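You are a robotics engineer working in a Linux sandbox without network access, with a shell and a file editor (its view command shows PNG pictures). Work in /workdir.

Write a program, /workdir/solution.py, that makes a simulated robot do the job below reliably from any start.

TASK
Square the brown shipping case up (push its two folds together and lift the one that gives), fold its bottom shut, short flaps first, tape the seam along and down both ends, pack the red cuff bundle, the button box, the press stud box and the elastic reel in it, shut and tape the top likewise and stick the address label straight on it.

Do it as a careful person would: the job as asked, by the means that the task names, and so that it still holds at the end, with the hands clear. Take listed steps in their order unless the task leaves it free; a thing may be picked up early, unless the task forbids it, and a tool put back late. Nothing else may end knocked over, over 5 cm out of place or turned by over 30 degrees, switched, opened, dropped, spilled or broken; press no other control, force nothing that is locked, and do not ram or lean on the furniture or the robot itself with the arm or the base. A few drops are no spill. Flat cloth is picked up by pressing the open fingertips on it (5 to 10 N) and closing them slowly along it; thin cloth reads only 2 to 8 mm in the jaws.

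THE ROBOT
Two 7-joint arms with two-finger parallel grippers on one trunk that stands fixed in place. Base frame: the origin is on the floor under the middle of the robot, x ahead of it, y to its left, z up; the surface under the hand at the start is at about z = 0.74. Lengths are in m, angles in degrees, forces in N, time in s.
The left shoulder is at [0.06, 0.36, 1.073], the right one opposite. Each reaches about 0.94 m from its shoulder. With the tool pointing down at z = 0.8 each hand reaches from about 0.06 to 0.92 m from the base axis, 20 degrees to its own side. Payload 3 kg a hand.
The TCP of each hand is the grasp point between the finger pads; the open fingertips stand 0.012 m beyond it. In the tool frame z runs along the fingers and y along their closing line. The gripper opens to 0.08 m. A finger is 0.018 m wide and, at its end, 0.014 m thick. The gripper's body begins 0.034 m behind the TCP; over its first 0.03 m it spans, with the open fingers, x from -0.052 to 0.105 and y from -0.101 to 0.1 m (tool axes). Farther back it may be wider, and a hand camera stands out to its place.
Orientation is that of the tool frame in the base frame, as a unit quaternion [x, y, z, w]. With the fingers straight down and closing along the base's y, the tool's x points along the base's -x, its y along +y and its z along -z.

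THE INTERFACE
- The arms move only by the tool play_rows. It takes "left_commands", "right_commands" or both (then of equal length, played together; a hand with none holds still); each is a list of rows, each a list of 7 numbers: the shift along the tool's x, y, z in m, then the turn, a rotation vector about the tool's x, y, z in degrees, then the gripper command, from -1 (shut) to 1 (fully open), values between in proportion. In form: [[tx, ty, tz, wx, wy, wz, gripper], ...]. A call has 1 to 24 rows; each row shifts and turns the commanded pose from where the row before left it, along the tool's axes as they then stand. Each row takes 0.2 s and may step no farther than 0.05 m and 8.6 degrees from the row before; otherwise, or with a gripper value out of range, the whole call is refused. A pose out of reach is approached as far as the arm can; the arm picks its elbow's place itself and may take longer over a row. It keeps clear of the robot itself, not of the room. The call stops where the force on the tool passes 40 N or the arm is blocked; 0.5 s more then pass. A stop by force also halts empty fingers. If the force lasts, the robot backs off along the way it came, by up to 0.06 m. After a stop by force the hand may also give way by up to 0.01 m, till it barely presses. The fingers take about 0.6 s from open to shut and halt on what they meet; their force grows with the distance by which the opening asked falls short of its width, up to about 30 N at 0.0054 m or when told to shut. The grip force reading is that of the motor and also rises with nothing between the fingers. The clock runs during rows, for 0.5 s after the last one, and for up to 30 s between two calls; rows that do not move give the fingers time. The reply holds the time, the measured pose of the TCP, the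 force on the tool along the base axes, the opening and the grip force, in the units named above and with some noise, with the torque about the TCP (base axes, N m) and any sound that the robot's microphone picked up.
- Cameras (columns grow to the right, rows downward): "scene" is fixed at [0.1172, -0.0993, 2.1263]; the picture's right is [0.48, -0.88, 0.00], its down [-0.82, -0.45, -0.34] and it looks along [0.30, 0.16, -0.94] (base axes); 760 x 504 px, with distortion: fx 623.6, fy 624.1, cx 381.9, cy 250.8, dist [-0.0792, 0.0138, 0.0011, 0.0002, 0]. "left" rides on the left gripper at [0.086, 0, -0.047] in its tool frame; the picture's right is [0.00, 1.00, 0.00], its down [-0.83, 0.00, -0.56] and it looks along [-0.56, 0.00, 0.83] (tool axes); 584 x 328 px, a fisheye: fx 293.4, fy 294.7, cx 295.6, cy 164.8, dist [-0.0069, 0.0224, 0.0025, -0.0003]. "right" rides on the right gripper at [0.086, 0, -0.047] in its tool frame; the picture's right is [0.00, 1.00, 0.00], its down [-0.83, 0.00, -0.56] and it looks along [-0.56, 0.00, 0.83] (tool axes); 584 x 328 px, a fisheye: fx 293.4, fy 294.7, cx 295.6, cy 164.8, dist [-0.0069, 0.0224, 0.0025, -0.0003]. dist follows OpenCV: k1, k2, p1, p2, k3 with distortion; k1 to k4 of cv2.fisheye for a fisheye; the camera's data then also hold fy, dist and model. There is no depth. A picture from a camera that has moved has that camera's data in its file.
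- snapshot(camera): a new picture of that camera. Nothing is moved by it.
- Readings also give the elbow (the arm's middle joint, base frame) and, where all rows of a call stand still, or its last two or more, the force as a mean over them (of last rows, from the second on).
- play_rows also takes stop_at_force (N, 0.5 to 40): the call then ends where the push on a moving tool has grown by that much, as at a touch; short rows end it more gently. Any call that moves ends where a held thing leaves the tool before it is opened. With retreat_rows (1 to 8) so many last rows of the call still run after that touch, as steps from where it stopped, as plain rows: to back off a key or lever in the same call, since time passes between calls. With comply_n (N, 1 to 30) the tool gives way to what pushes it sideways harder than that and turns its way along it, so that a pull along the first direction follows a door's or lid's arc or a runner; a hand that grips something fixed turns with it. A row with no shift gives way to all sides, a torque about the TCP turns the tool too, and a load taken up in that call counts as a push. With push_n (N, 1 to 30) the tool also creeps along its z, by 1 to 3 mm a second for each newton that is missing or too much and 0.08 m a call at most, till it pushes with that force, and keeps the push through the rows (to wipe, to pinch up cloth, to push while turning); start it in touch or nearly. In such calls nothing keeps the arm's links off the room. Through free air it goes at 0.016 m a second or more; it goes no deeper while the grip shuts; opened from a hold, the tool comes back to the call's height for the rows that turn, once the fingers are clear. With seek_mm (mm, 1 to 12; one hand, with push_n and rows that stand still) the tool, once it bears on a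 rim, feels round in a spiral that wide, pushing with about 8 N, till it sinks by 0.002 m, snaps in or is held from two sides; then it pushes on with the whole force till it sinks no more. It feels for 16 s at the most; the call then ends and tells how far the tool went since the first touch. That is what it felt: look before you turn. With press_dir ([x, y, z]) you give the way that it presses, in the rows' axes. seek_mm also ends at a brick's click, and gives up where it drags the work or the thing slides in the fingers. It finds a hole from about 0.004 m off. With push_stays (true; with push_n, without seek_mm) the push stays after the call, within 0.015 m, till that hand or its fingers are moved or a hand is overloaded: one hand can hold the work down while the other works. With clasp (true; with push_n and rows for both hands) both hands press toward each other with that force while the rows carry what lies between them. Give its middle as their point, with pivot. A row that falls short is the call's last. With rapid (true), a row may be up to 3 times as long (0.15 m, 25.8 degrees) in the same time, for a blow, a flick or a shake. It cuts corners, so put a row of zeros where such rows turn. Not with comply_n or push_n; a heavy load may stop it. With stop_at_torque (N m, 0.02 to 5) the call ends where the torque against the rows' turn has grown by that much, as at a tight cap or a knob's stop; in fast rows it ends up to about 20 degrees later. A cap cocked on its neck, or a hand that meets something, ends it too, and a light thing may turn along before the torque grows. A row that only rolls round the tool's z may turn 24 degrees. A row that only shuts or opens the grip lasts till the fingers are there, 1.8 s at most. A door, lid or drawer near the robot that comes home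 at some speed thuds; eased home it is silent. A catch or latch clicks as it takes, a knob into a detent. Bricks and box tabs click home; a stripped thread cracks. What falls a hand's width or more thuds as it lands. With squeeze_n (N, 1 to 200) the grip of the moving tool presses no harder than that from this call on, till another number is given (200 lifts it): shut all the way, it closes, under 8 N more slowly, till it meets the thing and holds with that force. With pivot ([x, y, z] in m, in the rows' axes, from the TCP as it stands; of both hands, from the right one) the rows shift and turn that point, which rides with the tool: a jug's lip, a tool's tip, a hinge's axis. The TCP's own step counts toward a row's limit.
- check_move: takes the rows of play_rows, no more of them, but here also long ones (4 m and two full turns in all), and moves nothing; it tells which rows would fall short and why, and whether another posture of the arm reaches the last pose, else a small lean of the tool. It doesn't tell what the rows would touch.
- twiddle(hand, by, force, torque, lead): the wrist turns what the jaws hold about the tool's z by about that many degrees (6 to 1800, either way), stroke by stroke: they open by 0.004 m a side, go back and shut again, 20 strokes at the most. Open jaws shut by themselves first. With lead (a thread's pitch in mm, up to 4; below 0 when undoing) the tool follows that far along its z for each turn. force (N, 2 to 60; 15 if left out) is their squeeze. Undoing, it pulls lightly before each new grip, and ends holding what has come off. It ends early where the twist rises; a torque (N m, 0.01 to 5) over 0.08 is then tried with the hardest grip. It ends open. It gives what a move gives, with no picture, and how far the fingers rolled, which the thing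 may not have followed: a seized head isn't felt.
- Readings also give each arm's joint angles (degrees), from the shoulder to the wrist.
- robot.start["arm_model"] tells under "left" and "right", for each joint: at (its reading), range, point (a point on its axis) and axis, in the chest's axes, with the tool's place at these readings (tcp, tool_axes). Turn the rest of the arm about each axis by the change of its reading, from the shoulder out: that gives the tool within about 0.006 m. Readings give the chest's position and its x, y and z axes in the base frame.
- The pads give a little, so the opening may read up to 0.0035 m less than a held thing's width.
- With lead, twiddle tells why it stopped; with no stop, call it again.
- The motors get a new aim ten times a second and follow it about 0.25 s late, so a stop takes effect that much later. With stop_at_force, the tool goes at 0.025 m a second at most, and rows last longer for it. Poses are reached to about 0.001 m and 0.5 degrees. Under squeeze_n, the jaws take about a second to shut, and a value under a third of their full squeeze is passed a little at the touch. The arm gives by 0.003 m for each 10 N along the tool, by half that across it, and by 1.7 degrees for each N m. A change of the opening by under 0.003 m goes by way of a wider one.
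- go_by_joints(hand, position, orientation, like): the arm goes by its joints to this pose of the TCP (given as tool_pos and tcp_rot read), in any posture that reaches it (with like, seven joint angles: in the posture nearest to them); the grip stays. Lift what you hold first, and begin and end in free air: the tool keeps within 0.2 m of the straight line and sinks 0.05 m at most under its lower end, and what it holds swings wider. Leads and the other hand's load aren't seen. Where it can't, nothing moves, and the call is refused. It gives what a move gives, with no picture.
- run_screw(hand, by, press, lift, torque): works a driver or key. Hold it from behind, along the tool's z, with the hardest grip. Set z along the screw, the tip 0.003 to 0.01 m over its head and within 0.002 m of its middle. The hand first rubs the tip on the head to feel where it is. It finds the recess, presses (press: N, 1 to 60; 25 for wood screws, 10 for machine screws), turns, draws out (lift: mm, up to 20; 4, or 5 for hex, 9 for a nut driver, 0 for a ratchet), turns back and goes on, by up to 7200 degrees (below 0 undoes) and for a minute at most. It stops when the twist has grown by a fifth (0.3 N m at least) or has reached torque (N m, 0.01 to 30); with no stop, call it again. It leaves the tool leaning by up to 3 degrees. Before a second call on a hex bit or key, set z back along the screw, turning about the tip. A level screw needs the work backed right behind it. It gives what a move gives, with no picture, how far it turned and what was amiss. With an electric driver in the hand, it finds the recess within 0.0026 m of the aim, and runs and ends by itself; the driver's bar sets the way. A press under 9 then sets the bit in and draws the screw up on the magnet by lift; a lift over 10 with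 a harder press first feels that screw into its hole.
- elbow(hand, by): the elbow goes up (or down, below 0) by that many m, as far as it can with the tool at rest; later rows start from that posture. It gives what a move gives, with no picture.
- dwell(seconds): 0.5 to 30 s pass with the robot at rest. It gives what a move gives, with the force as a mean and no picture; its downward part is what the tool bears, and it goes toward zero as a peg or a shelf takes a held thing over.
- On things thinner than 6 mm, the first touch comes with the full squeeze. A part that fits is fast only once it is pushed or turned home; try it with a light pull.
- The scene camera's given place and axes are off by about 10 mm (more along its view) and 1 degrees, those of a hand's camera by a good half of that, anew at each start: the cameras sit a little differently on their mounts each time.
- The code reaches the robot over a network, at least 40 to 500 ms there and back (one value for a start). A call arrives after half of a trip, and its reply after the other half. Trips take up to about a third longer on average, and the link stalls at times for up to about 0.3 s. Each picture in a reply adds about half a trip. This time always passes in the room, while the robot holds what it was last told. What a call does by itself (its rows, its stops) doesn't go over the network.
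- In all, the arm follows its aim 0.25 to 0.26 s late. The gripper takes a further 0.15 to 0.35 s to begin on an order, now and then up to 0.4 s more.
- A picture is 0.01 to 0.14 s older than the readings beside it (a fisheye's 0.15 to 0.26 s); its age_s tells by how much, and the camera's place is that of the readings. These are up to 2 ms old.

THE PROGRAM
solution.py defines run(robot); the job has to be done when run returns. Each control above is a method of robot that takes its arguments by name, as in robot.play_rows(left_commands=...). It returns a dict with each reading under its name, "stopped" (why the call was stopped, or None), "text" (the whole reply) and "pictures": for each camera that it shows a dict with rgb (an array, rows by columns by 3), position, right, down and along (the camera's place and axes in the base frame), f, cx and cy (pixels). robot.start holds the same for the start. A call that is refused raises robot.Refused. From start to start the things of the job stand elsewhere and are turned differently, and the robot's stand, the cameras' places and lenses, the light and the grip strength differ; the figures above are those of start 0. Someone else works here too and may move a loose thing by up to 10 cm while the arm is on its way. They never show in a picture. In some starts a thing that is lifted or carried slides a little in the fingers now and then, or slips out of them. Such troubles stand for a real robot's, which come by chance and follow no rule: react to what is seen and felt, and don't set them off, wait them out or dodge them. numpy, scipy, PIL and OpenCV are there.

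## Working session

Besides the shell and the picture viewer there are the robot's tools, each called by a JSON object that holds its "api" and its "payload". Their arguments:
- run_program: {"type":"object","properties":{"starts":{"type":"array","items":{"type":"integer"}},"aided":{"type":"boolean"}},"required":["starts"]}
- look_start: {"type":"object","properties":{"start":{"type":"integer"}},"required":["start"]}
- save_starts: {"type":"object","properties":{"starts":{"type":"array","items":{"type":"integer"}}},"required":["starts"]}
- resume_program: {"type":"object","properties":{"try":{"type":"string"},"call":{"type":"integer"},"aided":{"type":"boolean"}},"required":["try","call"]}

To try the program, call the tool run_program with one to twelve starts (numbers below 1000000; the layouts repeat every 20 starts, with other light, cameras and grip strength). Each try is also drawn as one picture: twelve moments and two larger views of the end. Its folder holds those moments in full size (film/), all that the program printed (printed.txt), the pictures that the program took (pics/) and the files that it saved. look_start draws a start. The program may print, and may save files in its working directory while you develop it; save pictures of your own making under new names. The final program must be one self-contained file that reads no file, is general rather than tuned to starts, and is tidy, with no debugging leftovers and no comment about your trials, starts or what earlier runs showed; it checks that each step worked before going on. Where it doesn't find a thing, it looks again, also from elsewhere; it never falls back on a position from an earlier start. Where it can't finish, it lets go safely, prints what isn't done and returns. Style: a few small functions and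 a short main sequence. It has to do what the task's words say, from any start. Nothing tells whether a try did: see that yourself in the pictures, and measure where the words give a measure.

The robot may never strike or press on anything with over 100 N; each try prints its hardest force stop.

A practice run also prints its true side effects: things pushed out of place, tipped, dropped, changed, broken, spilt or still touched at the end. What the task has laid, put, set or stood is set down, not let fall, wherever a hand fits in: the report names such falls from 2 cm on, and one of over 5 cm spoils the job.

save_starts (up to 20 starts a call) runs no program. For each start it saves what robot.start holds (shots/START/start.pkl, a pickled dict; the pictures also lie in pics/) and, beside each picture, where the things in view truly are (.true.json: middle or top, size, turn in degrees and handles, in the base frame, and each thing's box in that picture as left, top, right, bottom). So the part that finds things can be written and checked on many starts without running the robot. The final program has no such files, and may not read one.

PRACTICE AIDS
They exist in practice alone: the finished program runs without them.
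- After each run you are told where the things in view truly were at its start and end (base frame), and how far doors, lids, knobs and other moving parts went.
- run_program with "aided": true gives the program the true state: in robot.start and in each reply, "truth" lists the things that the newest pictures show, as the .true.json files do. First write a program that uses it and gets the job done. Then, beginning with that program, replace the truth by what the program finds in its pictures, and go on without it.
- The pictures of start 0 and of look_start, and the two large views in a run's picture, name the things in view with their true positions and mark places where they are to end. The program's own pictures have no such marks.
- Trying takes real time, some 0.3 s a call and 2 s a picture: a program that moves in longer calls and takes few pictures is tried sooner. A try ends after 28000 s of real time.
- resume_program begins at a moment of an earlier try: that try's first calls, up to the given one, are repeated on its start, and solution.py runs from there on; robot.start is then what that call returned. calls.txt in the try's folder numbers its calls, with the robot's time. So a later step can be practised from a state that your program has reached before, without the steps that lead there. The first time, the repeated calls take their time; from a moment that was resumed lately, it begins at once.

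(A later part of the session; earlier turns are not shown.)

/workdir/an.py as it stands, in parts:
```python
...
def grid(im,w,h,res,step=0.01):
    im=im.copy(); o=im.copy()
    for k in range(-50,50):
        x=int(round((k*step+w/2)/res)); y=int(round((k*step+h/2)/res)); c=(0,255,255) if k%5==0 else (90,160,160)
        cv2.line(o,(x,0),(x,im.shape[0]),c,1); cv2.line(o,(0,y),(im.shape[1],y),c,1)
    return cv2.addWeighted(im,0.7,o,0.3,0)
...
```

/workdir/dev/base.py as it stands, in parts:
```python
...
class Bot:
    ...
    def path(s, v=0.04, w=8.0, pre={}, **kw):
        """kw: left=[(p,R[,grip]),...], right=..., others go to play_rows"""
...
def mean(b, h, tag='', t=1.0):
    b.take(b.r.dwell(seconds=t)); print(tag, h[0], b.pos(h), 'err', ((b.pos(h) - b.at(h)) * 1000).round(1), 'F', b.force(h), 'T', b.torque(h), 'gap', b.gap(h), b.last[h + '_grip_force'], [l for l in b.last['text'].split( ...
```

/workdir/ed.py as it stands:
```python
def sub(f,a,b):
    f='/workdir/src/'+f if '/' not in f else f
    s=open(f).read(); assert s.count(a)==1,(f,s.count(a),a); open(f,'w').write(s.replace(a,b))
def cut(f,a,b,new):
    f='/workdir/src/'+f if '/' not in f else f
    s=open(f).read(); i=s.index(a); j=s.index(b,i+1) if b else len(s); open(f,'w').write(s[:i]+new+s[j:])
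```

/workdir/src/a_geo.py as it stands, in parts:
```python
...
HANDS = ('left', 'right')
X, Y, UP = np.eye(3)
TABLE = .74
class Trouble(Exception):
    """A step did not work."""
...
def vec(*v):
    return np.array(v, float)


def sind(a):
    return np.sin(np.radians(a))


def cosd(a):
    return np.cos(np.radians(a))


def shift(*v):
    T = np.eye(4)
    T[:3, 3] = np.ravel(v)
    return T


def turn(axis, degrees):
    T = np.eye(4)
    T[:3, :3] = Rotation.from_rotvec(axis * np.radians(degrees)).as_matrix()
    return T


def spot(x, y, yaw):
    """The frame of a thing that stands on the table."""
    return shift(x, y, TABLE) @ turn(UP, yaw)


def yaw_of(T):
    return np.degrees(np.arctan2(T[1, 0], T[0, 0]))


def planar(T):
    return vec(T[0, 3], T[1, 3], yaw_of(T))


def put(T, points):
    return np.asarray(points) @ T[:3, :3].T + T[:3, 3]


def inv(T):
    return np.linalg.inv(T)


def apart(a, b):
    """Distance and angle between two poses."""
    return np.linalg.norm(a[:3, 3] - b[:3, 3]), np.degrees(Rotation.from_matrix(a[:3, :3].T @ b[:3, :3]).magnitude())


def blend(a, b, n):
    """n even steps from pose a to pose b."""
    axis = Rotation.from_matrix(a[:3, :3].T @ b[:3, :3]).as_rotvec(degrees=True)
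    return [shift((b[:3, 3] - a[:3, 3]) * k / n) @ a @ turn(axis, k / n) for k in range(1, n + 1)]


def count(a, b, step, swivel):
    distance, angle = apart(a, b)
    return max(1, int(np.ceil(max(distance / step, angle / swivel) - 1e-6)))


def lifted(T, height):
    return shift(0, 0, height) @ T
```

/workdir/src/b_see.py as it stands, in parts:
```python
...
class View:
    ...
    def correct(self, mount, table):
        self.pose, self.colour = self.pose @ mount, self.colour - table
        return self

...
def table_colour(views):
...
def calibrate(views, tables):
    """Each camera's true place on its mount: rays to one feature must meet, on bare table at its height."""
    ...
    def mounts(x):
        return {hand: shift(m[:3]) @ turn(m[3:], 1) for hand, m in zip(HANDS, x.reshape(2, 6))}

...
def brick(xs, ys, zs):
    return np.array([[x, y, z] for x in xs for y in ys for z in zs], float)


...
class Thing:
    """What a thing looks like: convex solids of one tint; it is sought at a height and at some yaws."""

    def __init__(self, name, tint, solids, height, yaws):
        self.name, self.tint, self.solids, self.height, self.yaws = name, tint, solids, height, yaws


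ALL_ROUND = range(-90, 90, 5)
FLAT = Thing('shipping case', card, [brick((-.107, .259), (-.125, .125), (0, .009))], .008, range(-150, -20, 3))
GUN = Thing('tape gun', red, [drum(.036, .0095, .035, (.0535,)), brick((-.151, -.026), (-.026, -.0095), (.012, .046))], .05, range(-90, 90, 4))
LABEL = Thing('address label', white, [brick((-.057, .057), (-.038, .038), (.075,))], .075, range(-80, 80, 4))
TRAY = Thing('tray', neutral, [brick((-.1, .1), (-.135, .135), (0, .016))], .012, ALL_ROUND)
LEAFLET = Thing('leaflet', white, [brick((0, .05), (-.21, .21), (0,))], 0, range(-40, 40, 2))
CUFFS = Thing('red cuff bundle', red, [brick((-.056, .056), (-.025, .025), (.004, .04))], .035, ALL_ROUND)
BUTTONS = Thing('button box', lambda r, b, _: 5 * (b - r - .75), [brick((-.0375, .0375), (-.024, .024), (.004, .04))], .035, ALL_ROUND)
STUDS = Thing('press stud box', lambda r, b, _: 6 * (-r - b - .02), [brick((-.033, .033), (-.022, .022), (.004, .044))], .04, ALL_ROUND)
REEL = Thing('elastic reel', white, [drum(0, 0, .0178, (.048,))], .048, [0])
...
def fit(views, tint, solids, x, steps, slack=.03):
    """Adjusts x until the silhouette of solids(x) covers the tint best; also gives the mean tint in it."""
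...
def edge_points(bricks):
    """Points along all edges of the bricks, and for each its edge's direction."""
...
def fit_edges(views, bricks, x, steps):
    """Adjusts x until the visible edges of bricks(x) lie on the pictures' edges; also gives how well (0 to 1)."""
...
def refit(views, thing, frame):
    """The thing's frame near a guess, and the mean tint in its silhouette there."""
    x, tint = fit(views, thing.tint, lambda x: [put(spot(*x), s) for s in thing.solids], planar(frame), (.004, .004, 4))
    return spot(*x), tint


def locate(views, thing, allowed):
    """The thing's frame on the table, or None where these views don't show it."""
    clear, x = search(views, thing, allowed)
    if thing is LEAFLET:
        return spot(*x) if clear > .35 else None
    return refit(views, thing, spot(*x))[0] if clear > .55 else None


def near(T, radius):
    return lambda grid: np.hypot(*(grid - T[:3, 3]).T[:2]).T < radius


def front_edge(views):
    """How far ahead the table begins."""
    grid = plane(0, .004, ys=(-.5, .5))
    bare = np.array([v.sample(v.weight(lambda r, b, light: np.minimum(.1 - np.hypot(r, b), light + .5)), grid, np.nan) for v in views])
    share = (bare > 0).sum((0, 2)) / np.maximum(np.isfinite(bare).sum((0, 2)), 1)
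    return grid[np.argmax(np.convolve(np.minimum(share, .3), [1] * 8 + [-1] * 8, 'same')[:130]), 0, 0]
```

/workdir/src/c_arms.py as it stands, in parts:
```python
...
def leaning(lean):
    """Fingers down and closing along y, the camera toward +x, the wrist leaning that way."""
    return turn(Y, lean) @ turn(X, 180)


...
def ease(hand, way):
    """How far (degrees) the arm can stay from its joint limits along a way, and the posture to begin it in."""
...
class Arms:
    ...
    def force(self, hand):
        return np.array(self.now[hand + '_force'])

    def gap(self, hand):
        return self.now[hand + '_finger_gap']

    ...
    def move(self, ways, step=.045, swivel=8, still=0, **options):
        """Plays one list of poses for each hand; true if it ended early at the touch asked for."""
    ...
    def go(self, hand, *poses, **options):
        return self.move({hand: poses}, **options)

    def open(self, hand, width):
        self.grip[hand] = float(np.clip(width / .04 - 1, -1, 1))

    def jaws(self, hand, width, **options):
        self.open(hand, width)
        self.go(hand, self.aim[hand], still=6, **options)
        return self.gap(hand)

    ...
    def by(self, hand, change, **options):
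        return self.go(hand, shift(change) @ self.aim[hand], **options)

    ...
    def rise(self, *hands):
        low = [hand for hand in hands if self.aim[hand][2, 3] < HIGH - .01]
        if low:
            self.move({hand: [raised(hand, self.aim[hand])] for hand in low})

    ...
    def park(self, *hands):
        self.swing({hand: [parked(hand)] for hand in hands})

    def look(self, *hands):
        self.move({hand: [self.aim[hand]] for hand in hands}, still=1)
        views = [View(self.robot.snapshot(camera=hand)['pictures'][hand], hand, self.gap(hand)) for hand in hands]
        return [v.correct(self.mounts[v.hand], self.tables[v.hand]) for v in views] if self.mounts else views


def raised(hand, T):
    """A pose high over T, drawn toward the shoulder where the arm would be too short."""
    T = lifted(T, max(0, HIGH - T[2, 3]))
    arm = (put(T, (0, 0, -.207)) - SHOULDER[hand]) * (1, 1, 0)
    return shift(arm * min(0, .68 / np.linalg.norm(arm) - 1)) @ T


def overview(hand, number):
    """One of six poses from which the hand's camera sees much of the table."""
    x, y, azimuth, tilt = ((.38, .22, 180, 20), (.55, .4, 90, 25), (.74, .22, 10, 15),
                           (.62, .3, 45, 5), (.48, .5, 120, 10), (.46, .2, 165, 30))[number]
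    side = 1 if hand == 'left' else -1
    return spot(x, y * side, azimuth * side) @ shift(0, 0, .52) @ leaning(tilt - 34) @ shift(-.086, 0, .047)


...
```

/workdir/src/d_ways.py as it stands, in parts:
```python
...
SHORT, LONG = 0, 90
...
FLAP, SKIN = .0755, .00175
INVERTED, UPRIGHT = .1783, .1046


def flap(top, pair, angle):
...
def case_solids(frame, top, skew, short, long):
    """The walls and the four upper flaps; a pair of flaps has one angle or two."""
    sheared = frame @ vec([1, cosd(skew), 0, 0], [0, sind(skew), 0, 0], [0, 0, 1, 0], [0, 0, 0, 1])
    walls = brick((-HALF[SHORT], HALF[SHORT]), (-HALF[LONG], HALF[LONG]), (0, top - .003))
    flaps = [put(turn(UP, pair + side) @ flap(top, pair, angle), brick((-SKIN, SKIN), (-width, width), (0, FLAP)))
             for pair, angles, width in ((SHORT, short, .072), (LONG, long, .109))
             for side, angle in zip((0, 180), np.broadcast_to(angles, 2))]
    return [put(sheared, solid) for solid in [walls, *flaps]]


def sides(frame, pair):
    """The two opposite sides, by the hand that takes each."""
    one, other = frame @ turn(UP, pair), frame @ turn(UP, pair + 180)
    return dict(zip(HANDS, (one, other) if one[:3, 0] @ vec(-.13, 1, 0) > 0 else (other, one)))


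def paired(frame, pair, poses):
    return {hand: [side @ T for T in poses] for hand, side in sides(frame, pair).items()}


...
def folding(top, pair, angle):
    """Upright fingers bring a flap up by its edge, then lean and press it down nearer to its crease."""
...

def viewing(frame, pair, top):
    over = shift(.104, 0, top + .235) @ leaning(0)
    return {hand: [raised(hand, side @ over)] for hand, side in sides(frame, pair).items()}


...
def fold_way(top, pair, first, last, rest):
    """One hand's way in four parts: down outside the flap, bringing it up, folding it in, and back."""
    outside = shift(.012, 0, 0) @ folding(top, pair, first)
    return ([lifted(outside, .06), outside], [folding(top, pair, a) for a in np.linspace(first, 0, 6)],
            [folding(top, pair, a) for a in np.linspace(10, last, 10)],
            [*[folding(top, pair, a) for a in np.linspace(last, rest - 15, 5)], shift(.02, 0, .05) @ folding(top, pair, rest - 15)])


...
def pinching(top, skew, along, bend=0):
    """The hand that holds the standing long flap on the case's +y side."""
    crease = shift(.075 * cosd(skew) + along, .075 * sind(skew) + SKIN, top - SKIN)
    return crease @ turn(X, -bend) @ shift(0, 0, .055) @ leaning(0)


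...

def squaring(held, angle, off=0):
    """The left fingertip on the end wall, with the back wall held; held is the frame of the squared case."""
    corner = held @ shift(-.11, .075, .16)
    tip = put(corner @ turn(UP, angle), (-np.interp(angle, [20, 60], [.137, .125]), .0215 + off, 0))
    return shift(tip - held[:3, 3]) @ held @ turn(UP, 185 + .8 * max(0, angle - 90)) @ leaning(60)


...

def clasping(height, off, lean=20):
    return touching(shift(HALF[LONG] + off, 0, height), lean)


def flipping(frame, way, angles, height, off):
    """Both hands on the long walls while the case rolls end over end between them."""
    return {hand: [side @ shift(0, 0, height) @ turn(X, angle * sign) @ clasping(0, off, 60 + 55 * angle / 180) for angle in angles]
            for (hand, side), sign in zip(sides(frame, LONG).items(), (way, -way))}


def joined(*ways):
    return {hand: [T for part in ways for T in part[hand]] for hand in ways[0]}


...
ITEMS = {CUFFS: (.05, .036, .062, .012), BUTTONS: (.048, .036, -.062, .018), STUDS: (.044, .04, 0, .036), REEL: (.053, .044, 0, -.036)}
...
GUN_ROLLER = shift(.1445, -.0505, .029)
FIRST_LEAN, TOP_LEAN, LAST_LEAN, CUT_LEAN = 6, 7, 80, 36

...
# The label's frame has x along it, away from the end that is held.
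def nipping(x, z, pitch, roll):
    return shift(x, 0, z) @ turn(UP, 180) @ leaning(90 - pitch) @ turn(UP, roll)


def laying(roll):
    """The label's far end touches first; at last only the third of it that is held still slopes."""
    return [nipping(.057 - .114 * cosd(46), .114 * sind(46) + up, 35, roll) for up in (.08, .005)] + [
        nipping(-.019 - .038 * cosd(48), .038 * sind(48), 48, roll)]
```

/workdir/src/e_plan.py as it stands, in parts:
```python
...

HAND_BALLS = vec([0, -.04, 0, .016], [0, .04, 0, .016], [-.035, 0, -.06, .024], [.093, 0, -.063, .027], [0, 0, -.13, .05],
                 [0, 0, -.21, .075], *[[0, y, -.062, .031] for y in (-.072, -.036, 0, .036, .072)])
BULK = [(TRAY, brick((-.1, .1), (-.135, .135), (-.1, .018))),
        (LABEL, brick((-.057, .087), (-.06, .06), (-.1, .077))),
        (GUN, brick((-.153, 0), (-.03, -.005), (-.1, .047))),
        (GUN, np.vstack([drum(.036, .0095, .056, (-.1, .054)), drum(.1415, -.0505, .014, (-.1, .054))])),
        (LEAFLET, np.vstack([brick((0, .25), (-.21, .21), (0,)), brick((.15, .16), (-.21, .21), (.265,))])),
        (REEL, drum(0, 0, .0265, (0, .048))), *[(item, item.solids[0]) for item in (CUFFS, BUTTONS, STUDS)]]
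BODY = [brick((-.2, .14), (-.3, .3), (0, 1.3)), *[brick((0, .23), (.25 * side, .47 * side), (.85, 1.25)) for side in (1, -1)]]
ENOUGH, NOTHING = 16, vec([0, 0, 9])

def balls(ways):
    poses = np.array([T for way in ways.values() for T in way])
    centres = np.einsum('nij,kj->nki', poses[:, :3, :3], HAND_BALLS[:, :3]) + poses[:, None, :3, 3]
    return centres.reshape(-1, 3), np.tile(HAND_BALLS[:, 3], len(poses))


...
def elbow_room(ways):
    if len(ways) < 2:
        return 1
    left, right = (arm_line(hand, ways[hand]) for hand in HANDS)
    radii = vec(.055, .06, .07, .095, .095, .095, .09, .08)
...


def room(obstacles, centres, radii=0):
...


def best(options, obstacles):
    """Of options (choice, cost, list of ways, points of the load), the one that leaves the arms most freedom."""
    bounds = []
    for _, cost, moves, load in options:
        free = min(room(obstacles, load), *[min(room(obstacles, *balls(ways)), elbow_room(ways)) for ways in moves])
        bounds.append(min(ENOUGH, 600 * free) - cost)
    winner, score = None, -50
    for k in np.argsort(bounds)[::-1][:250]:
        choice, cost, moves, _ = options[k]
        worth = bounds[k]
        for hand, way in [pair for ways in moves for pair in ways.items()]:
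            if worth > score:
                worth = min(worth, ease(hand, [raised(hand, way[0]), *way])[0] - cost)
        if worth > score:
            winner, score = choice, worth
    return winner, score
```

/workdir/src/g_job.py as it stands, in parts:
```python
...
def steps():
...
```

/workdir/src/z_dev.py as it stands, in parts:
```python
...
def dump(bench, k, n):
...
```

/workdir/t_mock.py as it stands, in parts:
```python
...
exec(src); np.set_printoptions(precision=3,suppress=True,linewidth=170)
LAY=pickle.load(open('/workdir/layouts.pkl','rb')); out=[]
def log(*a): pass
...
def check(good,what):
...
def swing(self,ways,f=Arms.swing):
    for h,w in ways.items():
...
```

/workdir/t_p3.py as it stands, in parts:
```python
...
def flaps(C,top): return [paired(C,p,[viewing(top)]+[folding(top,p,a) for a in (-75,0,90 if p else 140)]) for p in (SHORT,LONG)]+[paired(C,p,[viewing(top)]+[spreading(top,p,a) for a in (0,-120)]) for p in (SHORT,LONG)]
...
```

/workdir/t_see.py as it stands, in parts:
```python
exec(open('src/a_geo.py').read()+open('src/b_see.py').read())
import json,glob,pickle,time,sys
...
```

```bash
cd /workdir && cp -r src src_048 && python - <<'E'
import sys,pickle; sys.path.insert(0,'/workdir')
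from ed import *
L=pickle.load(open('layouts.pkl','rb'))
E=[.326,.378,.326,.378,.326,.326,.33,.378,.426,.326,.278,.374,.422,.474,.326,.378,.378,.278,.378,.478]
pickle.dump({k:(L[k][0],E[k]) for k in range(20)},open('layouts.pkl','wb'))
# ---- seeing
sub('b_see.py','''    """What a thing looks like: convex solids of one tint; it is sought at a height and at some yaws."""

    def __init__(self, name, tint, solids, height, yaws):
        self.name, self.tint, self.solids, self.height, self.yaws = name, tint, solids, height, yaws
''','''    """What a thing looks like: convex solids of one tint, on average the least at least. It is sought at a height
    and at some yaws."""

    def __init__(self, name, tint, solids, height, yaws, least=.1):
        self.name, self.tint, self.solids, self.height, self.yaws, self.least = name, tint, solids, height, yaws, least
''')
sub('b_see.py',"(.004, .04))], .035, ALL_ROUND)\nSTUDS","(.004, .04))], .035, ALL_ROUND, -.72)\nSTUDS")
sub('b_see.py',"(.004, .044))], .04, ALL_ROUND)","(.004, .044))], .04, ALL_ROUND, -.72)")
# ---- ways
sub('d_ways.py','''def viewing(frame, pair, top):
    over = shift(.104, 0, top + .235) @ leaning(0)''','''def viewing(frame, pair, top):
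    over = shift(.135, 0, top + .215) @ leaning(10)''')
cut('d_ways.py','def squaring(','def clasping(','''def sheared(square, skew):
    """The case's frame while it is being squared: its back wall slides along so that the whole stays centred."""
    return square @ shift(0, .075 - .075 * sind(skew), 0)


def squaring(square, skew, off=0):
    """The left fingertip on the end wall."""
    corner = square @ shift(.075 * cosd(skew) - .11, .075, .16)
    tip = put(corner @ turn(UP, skew), (-np.interp(skew, [20, 60], [.137, .125]), .0215 + off, 0))
    return shift(tip - square[:3, 3]) @ square @ turn(UP, 185 + .8 * max(0, skew - 90)) @ leaning(60)


def squaring_way(square, skew):
    """The left hand comes down beside the case's fold, goes in behind the end wall and swings it round."""
    start = squaring(square, skew, .02)
    outside = shift(-.055 * square[:3, 0]) @ start
    return [lifted(outside, .12), outside, start, *[squaring(square, a) for a in np.linspace(skew, OVERBENT, 14)]]


''')
sub('d_ways.py','INVERTED, UPRIGHT = .1783, .1046\n','INVERTED, UPRIGHT = .1783, .1046\nOVERBENT = 136\n')
sub('d_ways.py','''    sheared = frame @ vec(''','''    slanted = frame @ vec(''')
sub('d_ways.py','put(sheared, solid)','put(slanted, solid)')
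sub('d_ways.py','def flipping(frame, way, angles, height, off):','def flipping(frame, angles, height, off):')
sub('d_ways.py','(way, -way))}','(1, -1))}')
sub('d_ways.py','''def nipping(x, z, pitch, roll):
    return shift(x, 0, z) @ turn(UP, 180) @ leaning(90 - pitch) @ turn(UP, roll)
''','''def nipping(x, z, pitch):
    return shift(x, 0, z) @ turn(UP, 180) @ leaning(90 - pitch) @ turn(UP, -90)
''')
sub('d_ways.py','def laying(roll):','def laying():')
sub('d_ways.py','+ up, 35, roll)','+ up, 35)')
sub('d_ways.py','48, roll)]','48)]')
sub('d_ways.py','''    """One hand's way in four parts: down outside the flap, bringing it up, folding it in, and back."""
    outside = shift(.012, 0, 0) @ folding(top, pair, first)
    return ([lifted(outside, .06), outside], [folding(top, pair, a) for a in np.linspace(first, 0, 6)],
            [folding(top, pair, a) for a in np.linspace(10, last, 10)],
''','''    """One hand's way in five parts: down outside the flap, bringing it up, tipping it in, folding it, and back."""
    outside = shift(.012, 0, 0) @ folding(top, pair, first)
    return ([lifted(outside, .06), outside], [folding(top, pair, a) for a in [*np.linspace(first, 0, 6), 8, 16]],
            [folding(top, pair, a) for a in (26, 37)], [folding(top, pair, a) for a in np.linspace(46, last, 7)],
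''')
sub('d_ways.py',"FIRST_LEAN, TOP_LEAN, LAST_LEAN, CUT_LEAN = 6, 7, 80, 36","FIRST_LEAN, TOP_LEAN, LAST_LEAN, CUT_LEAN = 6, 7, 78, 42")
# ---- planner
sub('e_plan.py',"[-.035, 0, -.06, .024], [.093, 0, -.063, .027], [0, 0, -.13, .05],\n                 [0, 0, -.21, .075], *[[0, y, -.062, .031] for y in (-.072, -.036, 0, .036, .072)])",
 "[-.035, 0, -.06, .024], [0, 0, -.13, .05], [0, 0, -.21, .075],\n                 *[[0, y, -.062, .031] for y in (-.072, -.036, 0, .036, .072)],\n                 *[[*corner, .008] for corner in brick((.082, .105), (-.011, .011), (-.075, -.052))])")
sub('e_plan.py',"ENOUGH, NOTHING = 16, vec([0, 0, 9])","NOTHING = vec([0, 0, 9])")
cut('e_plan.py','def best(',None,'''def skeleton(solids):
    """Points at the corners and along the edges of some bricks."""
    return np.vstack([*solids, edge_points(solids)[0][:, 3:-1:3].reshape(-1, 3)])


def merit(margin):
    """A margin (degrees, or 600 for each metre) is worth having up to a point, and a slim one counts heavily."""
    return min(margin, 16) - 3 * max(0, 6 - margin)


def best(options, obstacles):
    """Of options (choice, cost, list of ways, points of the load), the one that leaves the arms most freedom."""
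    bounds = []
    for _, cost, moves, load in options:
        free = min(room(obstacles, load), *[min(room(obstacles, *balls(ways)), elbow_room(ways)) for ways in moves])
        bounds.append(merit(600 * free) - cost)
    winner, score = None, -99
    for k in np.argsort(bounds)[::-1][:250]:
        choice, cost, moves, _ = options[k]
        worth = bounds[k]
        for hand, way in [pair for ways in moves for pair in ways.items()]:
            if worth > score:
                worth = min(worth, merit(ease(hand, [raised(hand, way[0]), *way])[0]) - cost)
        if worth > score:
            winner, score = choice, worth
    return winner, score


def best_spot(frames, option, steps, obstacles):
    """The frame with the best option(frame); where room is short, it is then sought by half and quarter steps."""
    frame, score = best([o for o in map(option, frames) if o], obstacles)
    for share in (.5, .25, .25):
        if frame is not None and score < 6:
            nudges = {tuple(share * np.multiply(steps, signs)) for signs in itertools.product((-1, 0, 1), repeat=3)}
            frame, score = best([o for o in (option(spot(*planar(frame) + nudge)) for nudge in nudges) if o], obstacles)
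    check(score > -40, 'there is no room for the case')
    return frame
''')
E
cat > src/f_bench.py <<'E'


# ---------------------------------------------------------------- knowing where things are, and moving the case

class Bench:
    """What is known of the things on the table."""

    def __init__(self, arms):
        self.arms, self.place, self.edge, self.gun_home = arms, {}, None, None
        self.sought = [FLAT, GUN, LABEL, TRAY, LEAFLET, *ITEMS]
        self.case, self.top, self.skew, self.flaps = None, INVERTED, 0, {SHORT: 0, LONG: 0}

    def obstacles(self):
        solids = [put(self.place[thing], solid) for thing, solid in BULK if thing in self.place]
        return [ConvexHull(solid).equations for solid in BODY + solids]

    def missing(self):
        return [thing for thing in self.sought if thing not in self.place]

    def forget(self, *things):
        self.place = {thing: frame for thing, frame in self.place.items() if thing not in things}

    def done_with(self, thing):
        self.forget(thing)
        self.sought.remove(thing)

    def survey(self):
        """Finds all whose place is not known; looks again from other places for what is missed."""
        arms, views = self.arms, []
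        for numbers in ((0, 1, 2), (3, 4, 5)):
            if not self.missing():
                return
            arms.swing({hand: [overview(hand, k) for k in numbers] for hand in HANDS})
            for k in numbers:
                arms.move({hand: [overview(hand, k)] for hand in HANDS})
                views += arms.look(*HANDS)
            if not arms.mounts:
                arms.tables = {hand: table_colour([v for v in views if v.hand == hand]) for hand in HANDS}
                arms.mounts = calibrate(views, arms.tables)
                views = [v.correct(arms.mounts[v.hand], arms.tables[v.hand]) for v in views]
                self.edge = front_edge(views)
            for thing in self.missing():
                self.find(views, thing)
        check(not self.missing(), 'I cannot find the ' + ', '.join(thing.name for thing in self.missing()))

    def find(self, views, thing):
        """Items are sought in the tray and on the way from there to the case, away from what looks alike."""
        def allowed(grid):
            if thing not in ITEMS:
                return grid[..., 0] > self.edge
            middles = [self.place[TRAY]] + [self.case] * (self.top == UPRIGHT)
            others = {GUN: .17, LABEL: .1, LEAFLET: 0, **{item: .04 for item in ITEMS if thing is REEL}}
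            return (np.any([near(middle, .26)(grid) for middle in middles], 0)
                    & ~np.any([near(self.place[other], others[other])(grid) for other in others if other in self.place], 0))
        hands = ['right'] if thing in (GUN, LABEL) else HANDS if thing in (FLAT, LEAFLET) else ['left']
        if thing not in ITEMS or TRAY in self.place:
            frame = locate([v for v in views if v.hand in hands], thing, allowed)
            if frame is not None:
                self.place[thing] = frame

    def confirm(self, thing, *hands):
        """Looks again from close by, since things get moved."""
        frame, tint = refit(self.arms.look(*hands), thing, self.place[thing])
        if tint < thing.least or apart(frame, self.place[thing])[0] > .015:
            self.forget(thing, *[TRAY, *ITEMS] * (thing in ITEMS))
            raise Trouble(f'the {thing.name} is not where I saw it')
        self.place[thing] = frame
        return frame

    def outline(self, frame=np.eye(4), skew=None):
        return case_solids(frame, self.top, skew or self.skew, self.flaps[SHORT], self.flaps[LONG])

    def find_case(self, pair=None, ways=None):
        """Brings the hands over two opposite sides of the standing case, ready for ways(frame), and measures it."""
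        for higher in (0, .05, 0, .1, 0):
            before, height = self.case, self.top + higher
            over = viewing(shift(before[:3, 3]), LONG, height) if pair is None else viewing(before, pair, height)
            self.arms.swing(joined(over, ways(before)) if ways else over)
            if self.measure(self.arms.look(*HANDS)) and apart(before, self.case)[0] < .03:
                return
        raise Trouble('I cannot make out the case')

    def measure(self, views):
        """The case's place, roughly by its colour, then finely by its edges, with its skew and its flaps' angles."""
        x, tint = fit(views, card, lambda x: self.outline(spot(*x[:3]), x[3]), vec(*planar(self.case), self.skew),
                      (.01, .01, 4, 12 * (abs(self.skew - 90) > 15)), .08)
        taped = self.flaps[LONG] == 90
        x, sharp = fit_edges(views, lambda x: case_solids(spot(*x[:3]), self.top, x[3], x[4:6], x[6:]),
                             vec(*x, *np.repeat([self.flaps[SHORT], self.flaps[LONG]], 2)), (.004, .004, 2, 3, *[.1 if taped else 6] * 4))
        self.case, good = spot(*x[:3]), tint > .3 and sharp > .33
        if good:
            self.skew = x[3]
        if good and not taped:
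            self.flaps = {SHORT: x[4:6].mean(), LONG: x[6:].mean()}
        return good

    def spot_for(self, moves, yaws, load):
        """The best spot for the case for moves(frame), if need be where it is now."""
        def option(frame):
            distance, angle = apart(frame, self.case)
            angle = min(angle, 180 - angle)
            if put(frame, brick((-.11, .11), (-.075, .075), (0,)))[:, 0].min() > self.edge + .005:
                return frame, 4 * (distance + angle > 1e-3) + 10 * distance + angle / 45, moves(frame), put(frame, load)
        middle = (self.place[TRAY][1, 3] + self.place[GUN][1, 3]) / 2
        frames = [spot(self.edge + x, middle + y, yaw) for x in np.arange(.1, .35, .04) for y in np.arange(-.18, .19, .04) for yaw in yaws]
        return best_spot(frames + [self.case, self.case @ turn(UP, 180)], option, (.04, .04, 15), self.obstacles())

    def settle(self, moves, yaws, load):
        """Carries the case to a spot that suits moves(frame): by a flap if they stand, else between the hands."""
        def handling(frame):
            return joined(viewing(frame, LONG, self.top), paired(frame, LONG, [clasping(self.top - .027, .03)]))
        goal = self.spot_for(lambda frame: [*moves(frame), handling(frame)], yaws, skeleton(load))
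        if apart(goal, self.case)[0] + abs(sind(yaw_of(goal) - yaw_of(self.case))) > 1e-4:
            (self.carry_by_flap if abs(self.flaps[LONG]) < 12 and abs(self.flaps[SHORT]) < 30 else self.carry_by_walls)(goal)
        self.case = goal

    def carry_by_walls(self, goal):
        arms, height = self.arms, self.top - .027

        def ways(frame, off, up=0):
            return paired(frame, LONG, [clasping(height + up, off)])
        self.find_case(LONG, lambda frame: joined(ways(frame, 0), ways(goal, 0)))
        self.clasp(ways(self.case, .03, .09), ways(self.case, .018), ways(self.case, -.005))
        start, end = (sides(frame, LONG)['left'] for frame in (self.case, goal))
        frames = [start, *blend(start, end, count(start, end, .02, 5))]
        arms.move({hand: [lifted(f, .005) @ turn(UP, side) @ clasping(height, -.005) for f in frames]
                   for hand, side in zip(HANDS, (0, 180))}, step=.021, swivel=5.1)
        self.case = goal
        arms.move(joined(ways(goal, -.005, -.001), ways(goal, .02)), step=.005)
        arms.move(ways(goal, .04, .15))

    def clasp(self, above, beside, pressed):
        arms = self.arms
        arms.grip = dict.fromkeys(HANDS, 1.)
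        arms.move(above)
        arms.move(beside, step=.02, still=3)
        free = arms.force('left') - arms.force('right')
        arms.move(pressed, step=.005, still=3)
        squeeze = (arms.force('left') - arms.force('right') - free) @ sides(self.case, LONG)['left'][:3, 0] / 2
        check(squeeze > 4, 'the hands did not meet the case')

    def carry_by_flap(self, goal):
        def way(hand, side, camera, flip):
            grip = turn(UP, side) @ pinching(self.top, self.skew, 0) @ turn(UP, camera)
            start, end = self.case @ grip, goal @ turn(UP, flip) @ grip
            return {hand: [raised(hand, start), start, lifted(start, .008), lifted(end, .008), end]}
        self.find_case()
        choices = [(hand, *angles) for hand in HANDS for angles in itertools.product((0, 180), repeat=3)]
        turns = [apart(self.case, goal @ turn(UP, choice[3]))[1] for choice in choices]
        choice = best([(c, a / 30, [way(*c)], NOTHING) for c, a in zip(choices, turns)], self.obstacles())[0]
        check(choice, 'I cannot reach a flap')
        hand, (_, start, *rest) = choice[0], way(*choice)[choice[0]]
        self.arms.park(*[other for other in HANDS if other != hand])
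        self.pinch(hand, start, rest)
        hold = inv(start) @ self.case
        try:
            self.arms.go(hand, *rest, step=.015, swivel=4)
        finally:
            self.case = spot(*planar(self.arms.aim[hand] @ hold))
        self.unpinch(hand)

    def pinch(self, hand, pose, later):
        arms = self.arms
        arms.open(hand, .05)
        arms.swing({hand: [pose, *later]})
        arms.go(hand, lifted(pose, .06))
        arms.go(hand, pose, step=.012)
        check(.0015 < arms.jaws(hand, 0) < .008, 'the fingers missed the flap')

    def unpinch(self, hand):
        held = self.arms.gap(hand)
        self.arms.jaws(hand, .03)
        self.arms.by(hand, .08 * UP)
        check(held > .0015, 'the case slipped from the fingers')

    def let_go(self):
        """Sets down what a hand still holds, and draws both hands back and up."""
        arms = self.arms
        for hand in HANDS:
            if arms.grip[hand] == -1 and arms.gap(hand) > .0015:
                arms.by(hand, (TABLE + .015 - arms.aim[hand][2, 3]) * UP, step=.005, stop_at_force=4)
                arms.jaws(hand, arms.gap(hand) + .015)
        low = [hand for hand in HANDS if arms.aim[hand][2, 3] < TABLE + self.top + .1]
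        if low:
            arms.move({hand: [arms.aim[hand] @ shift(0, 0, -.05)] for hand in low}, step=.012)
        arms.rise(*HANDS)
E
```

```text
(no output)
```

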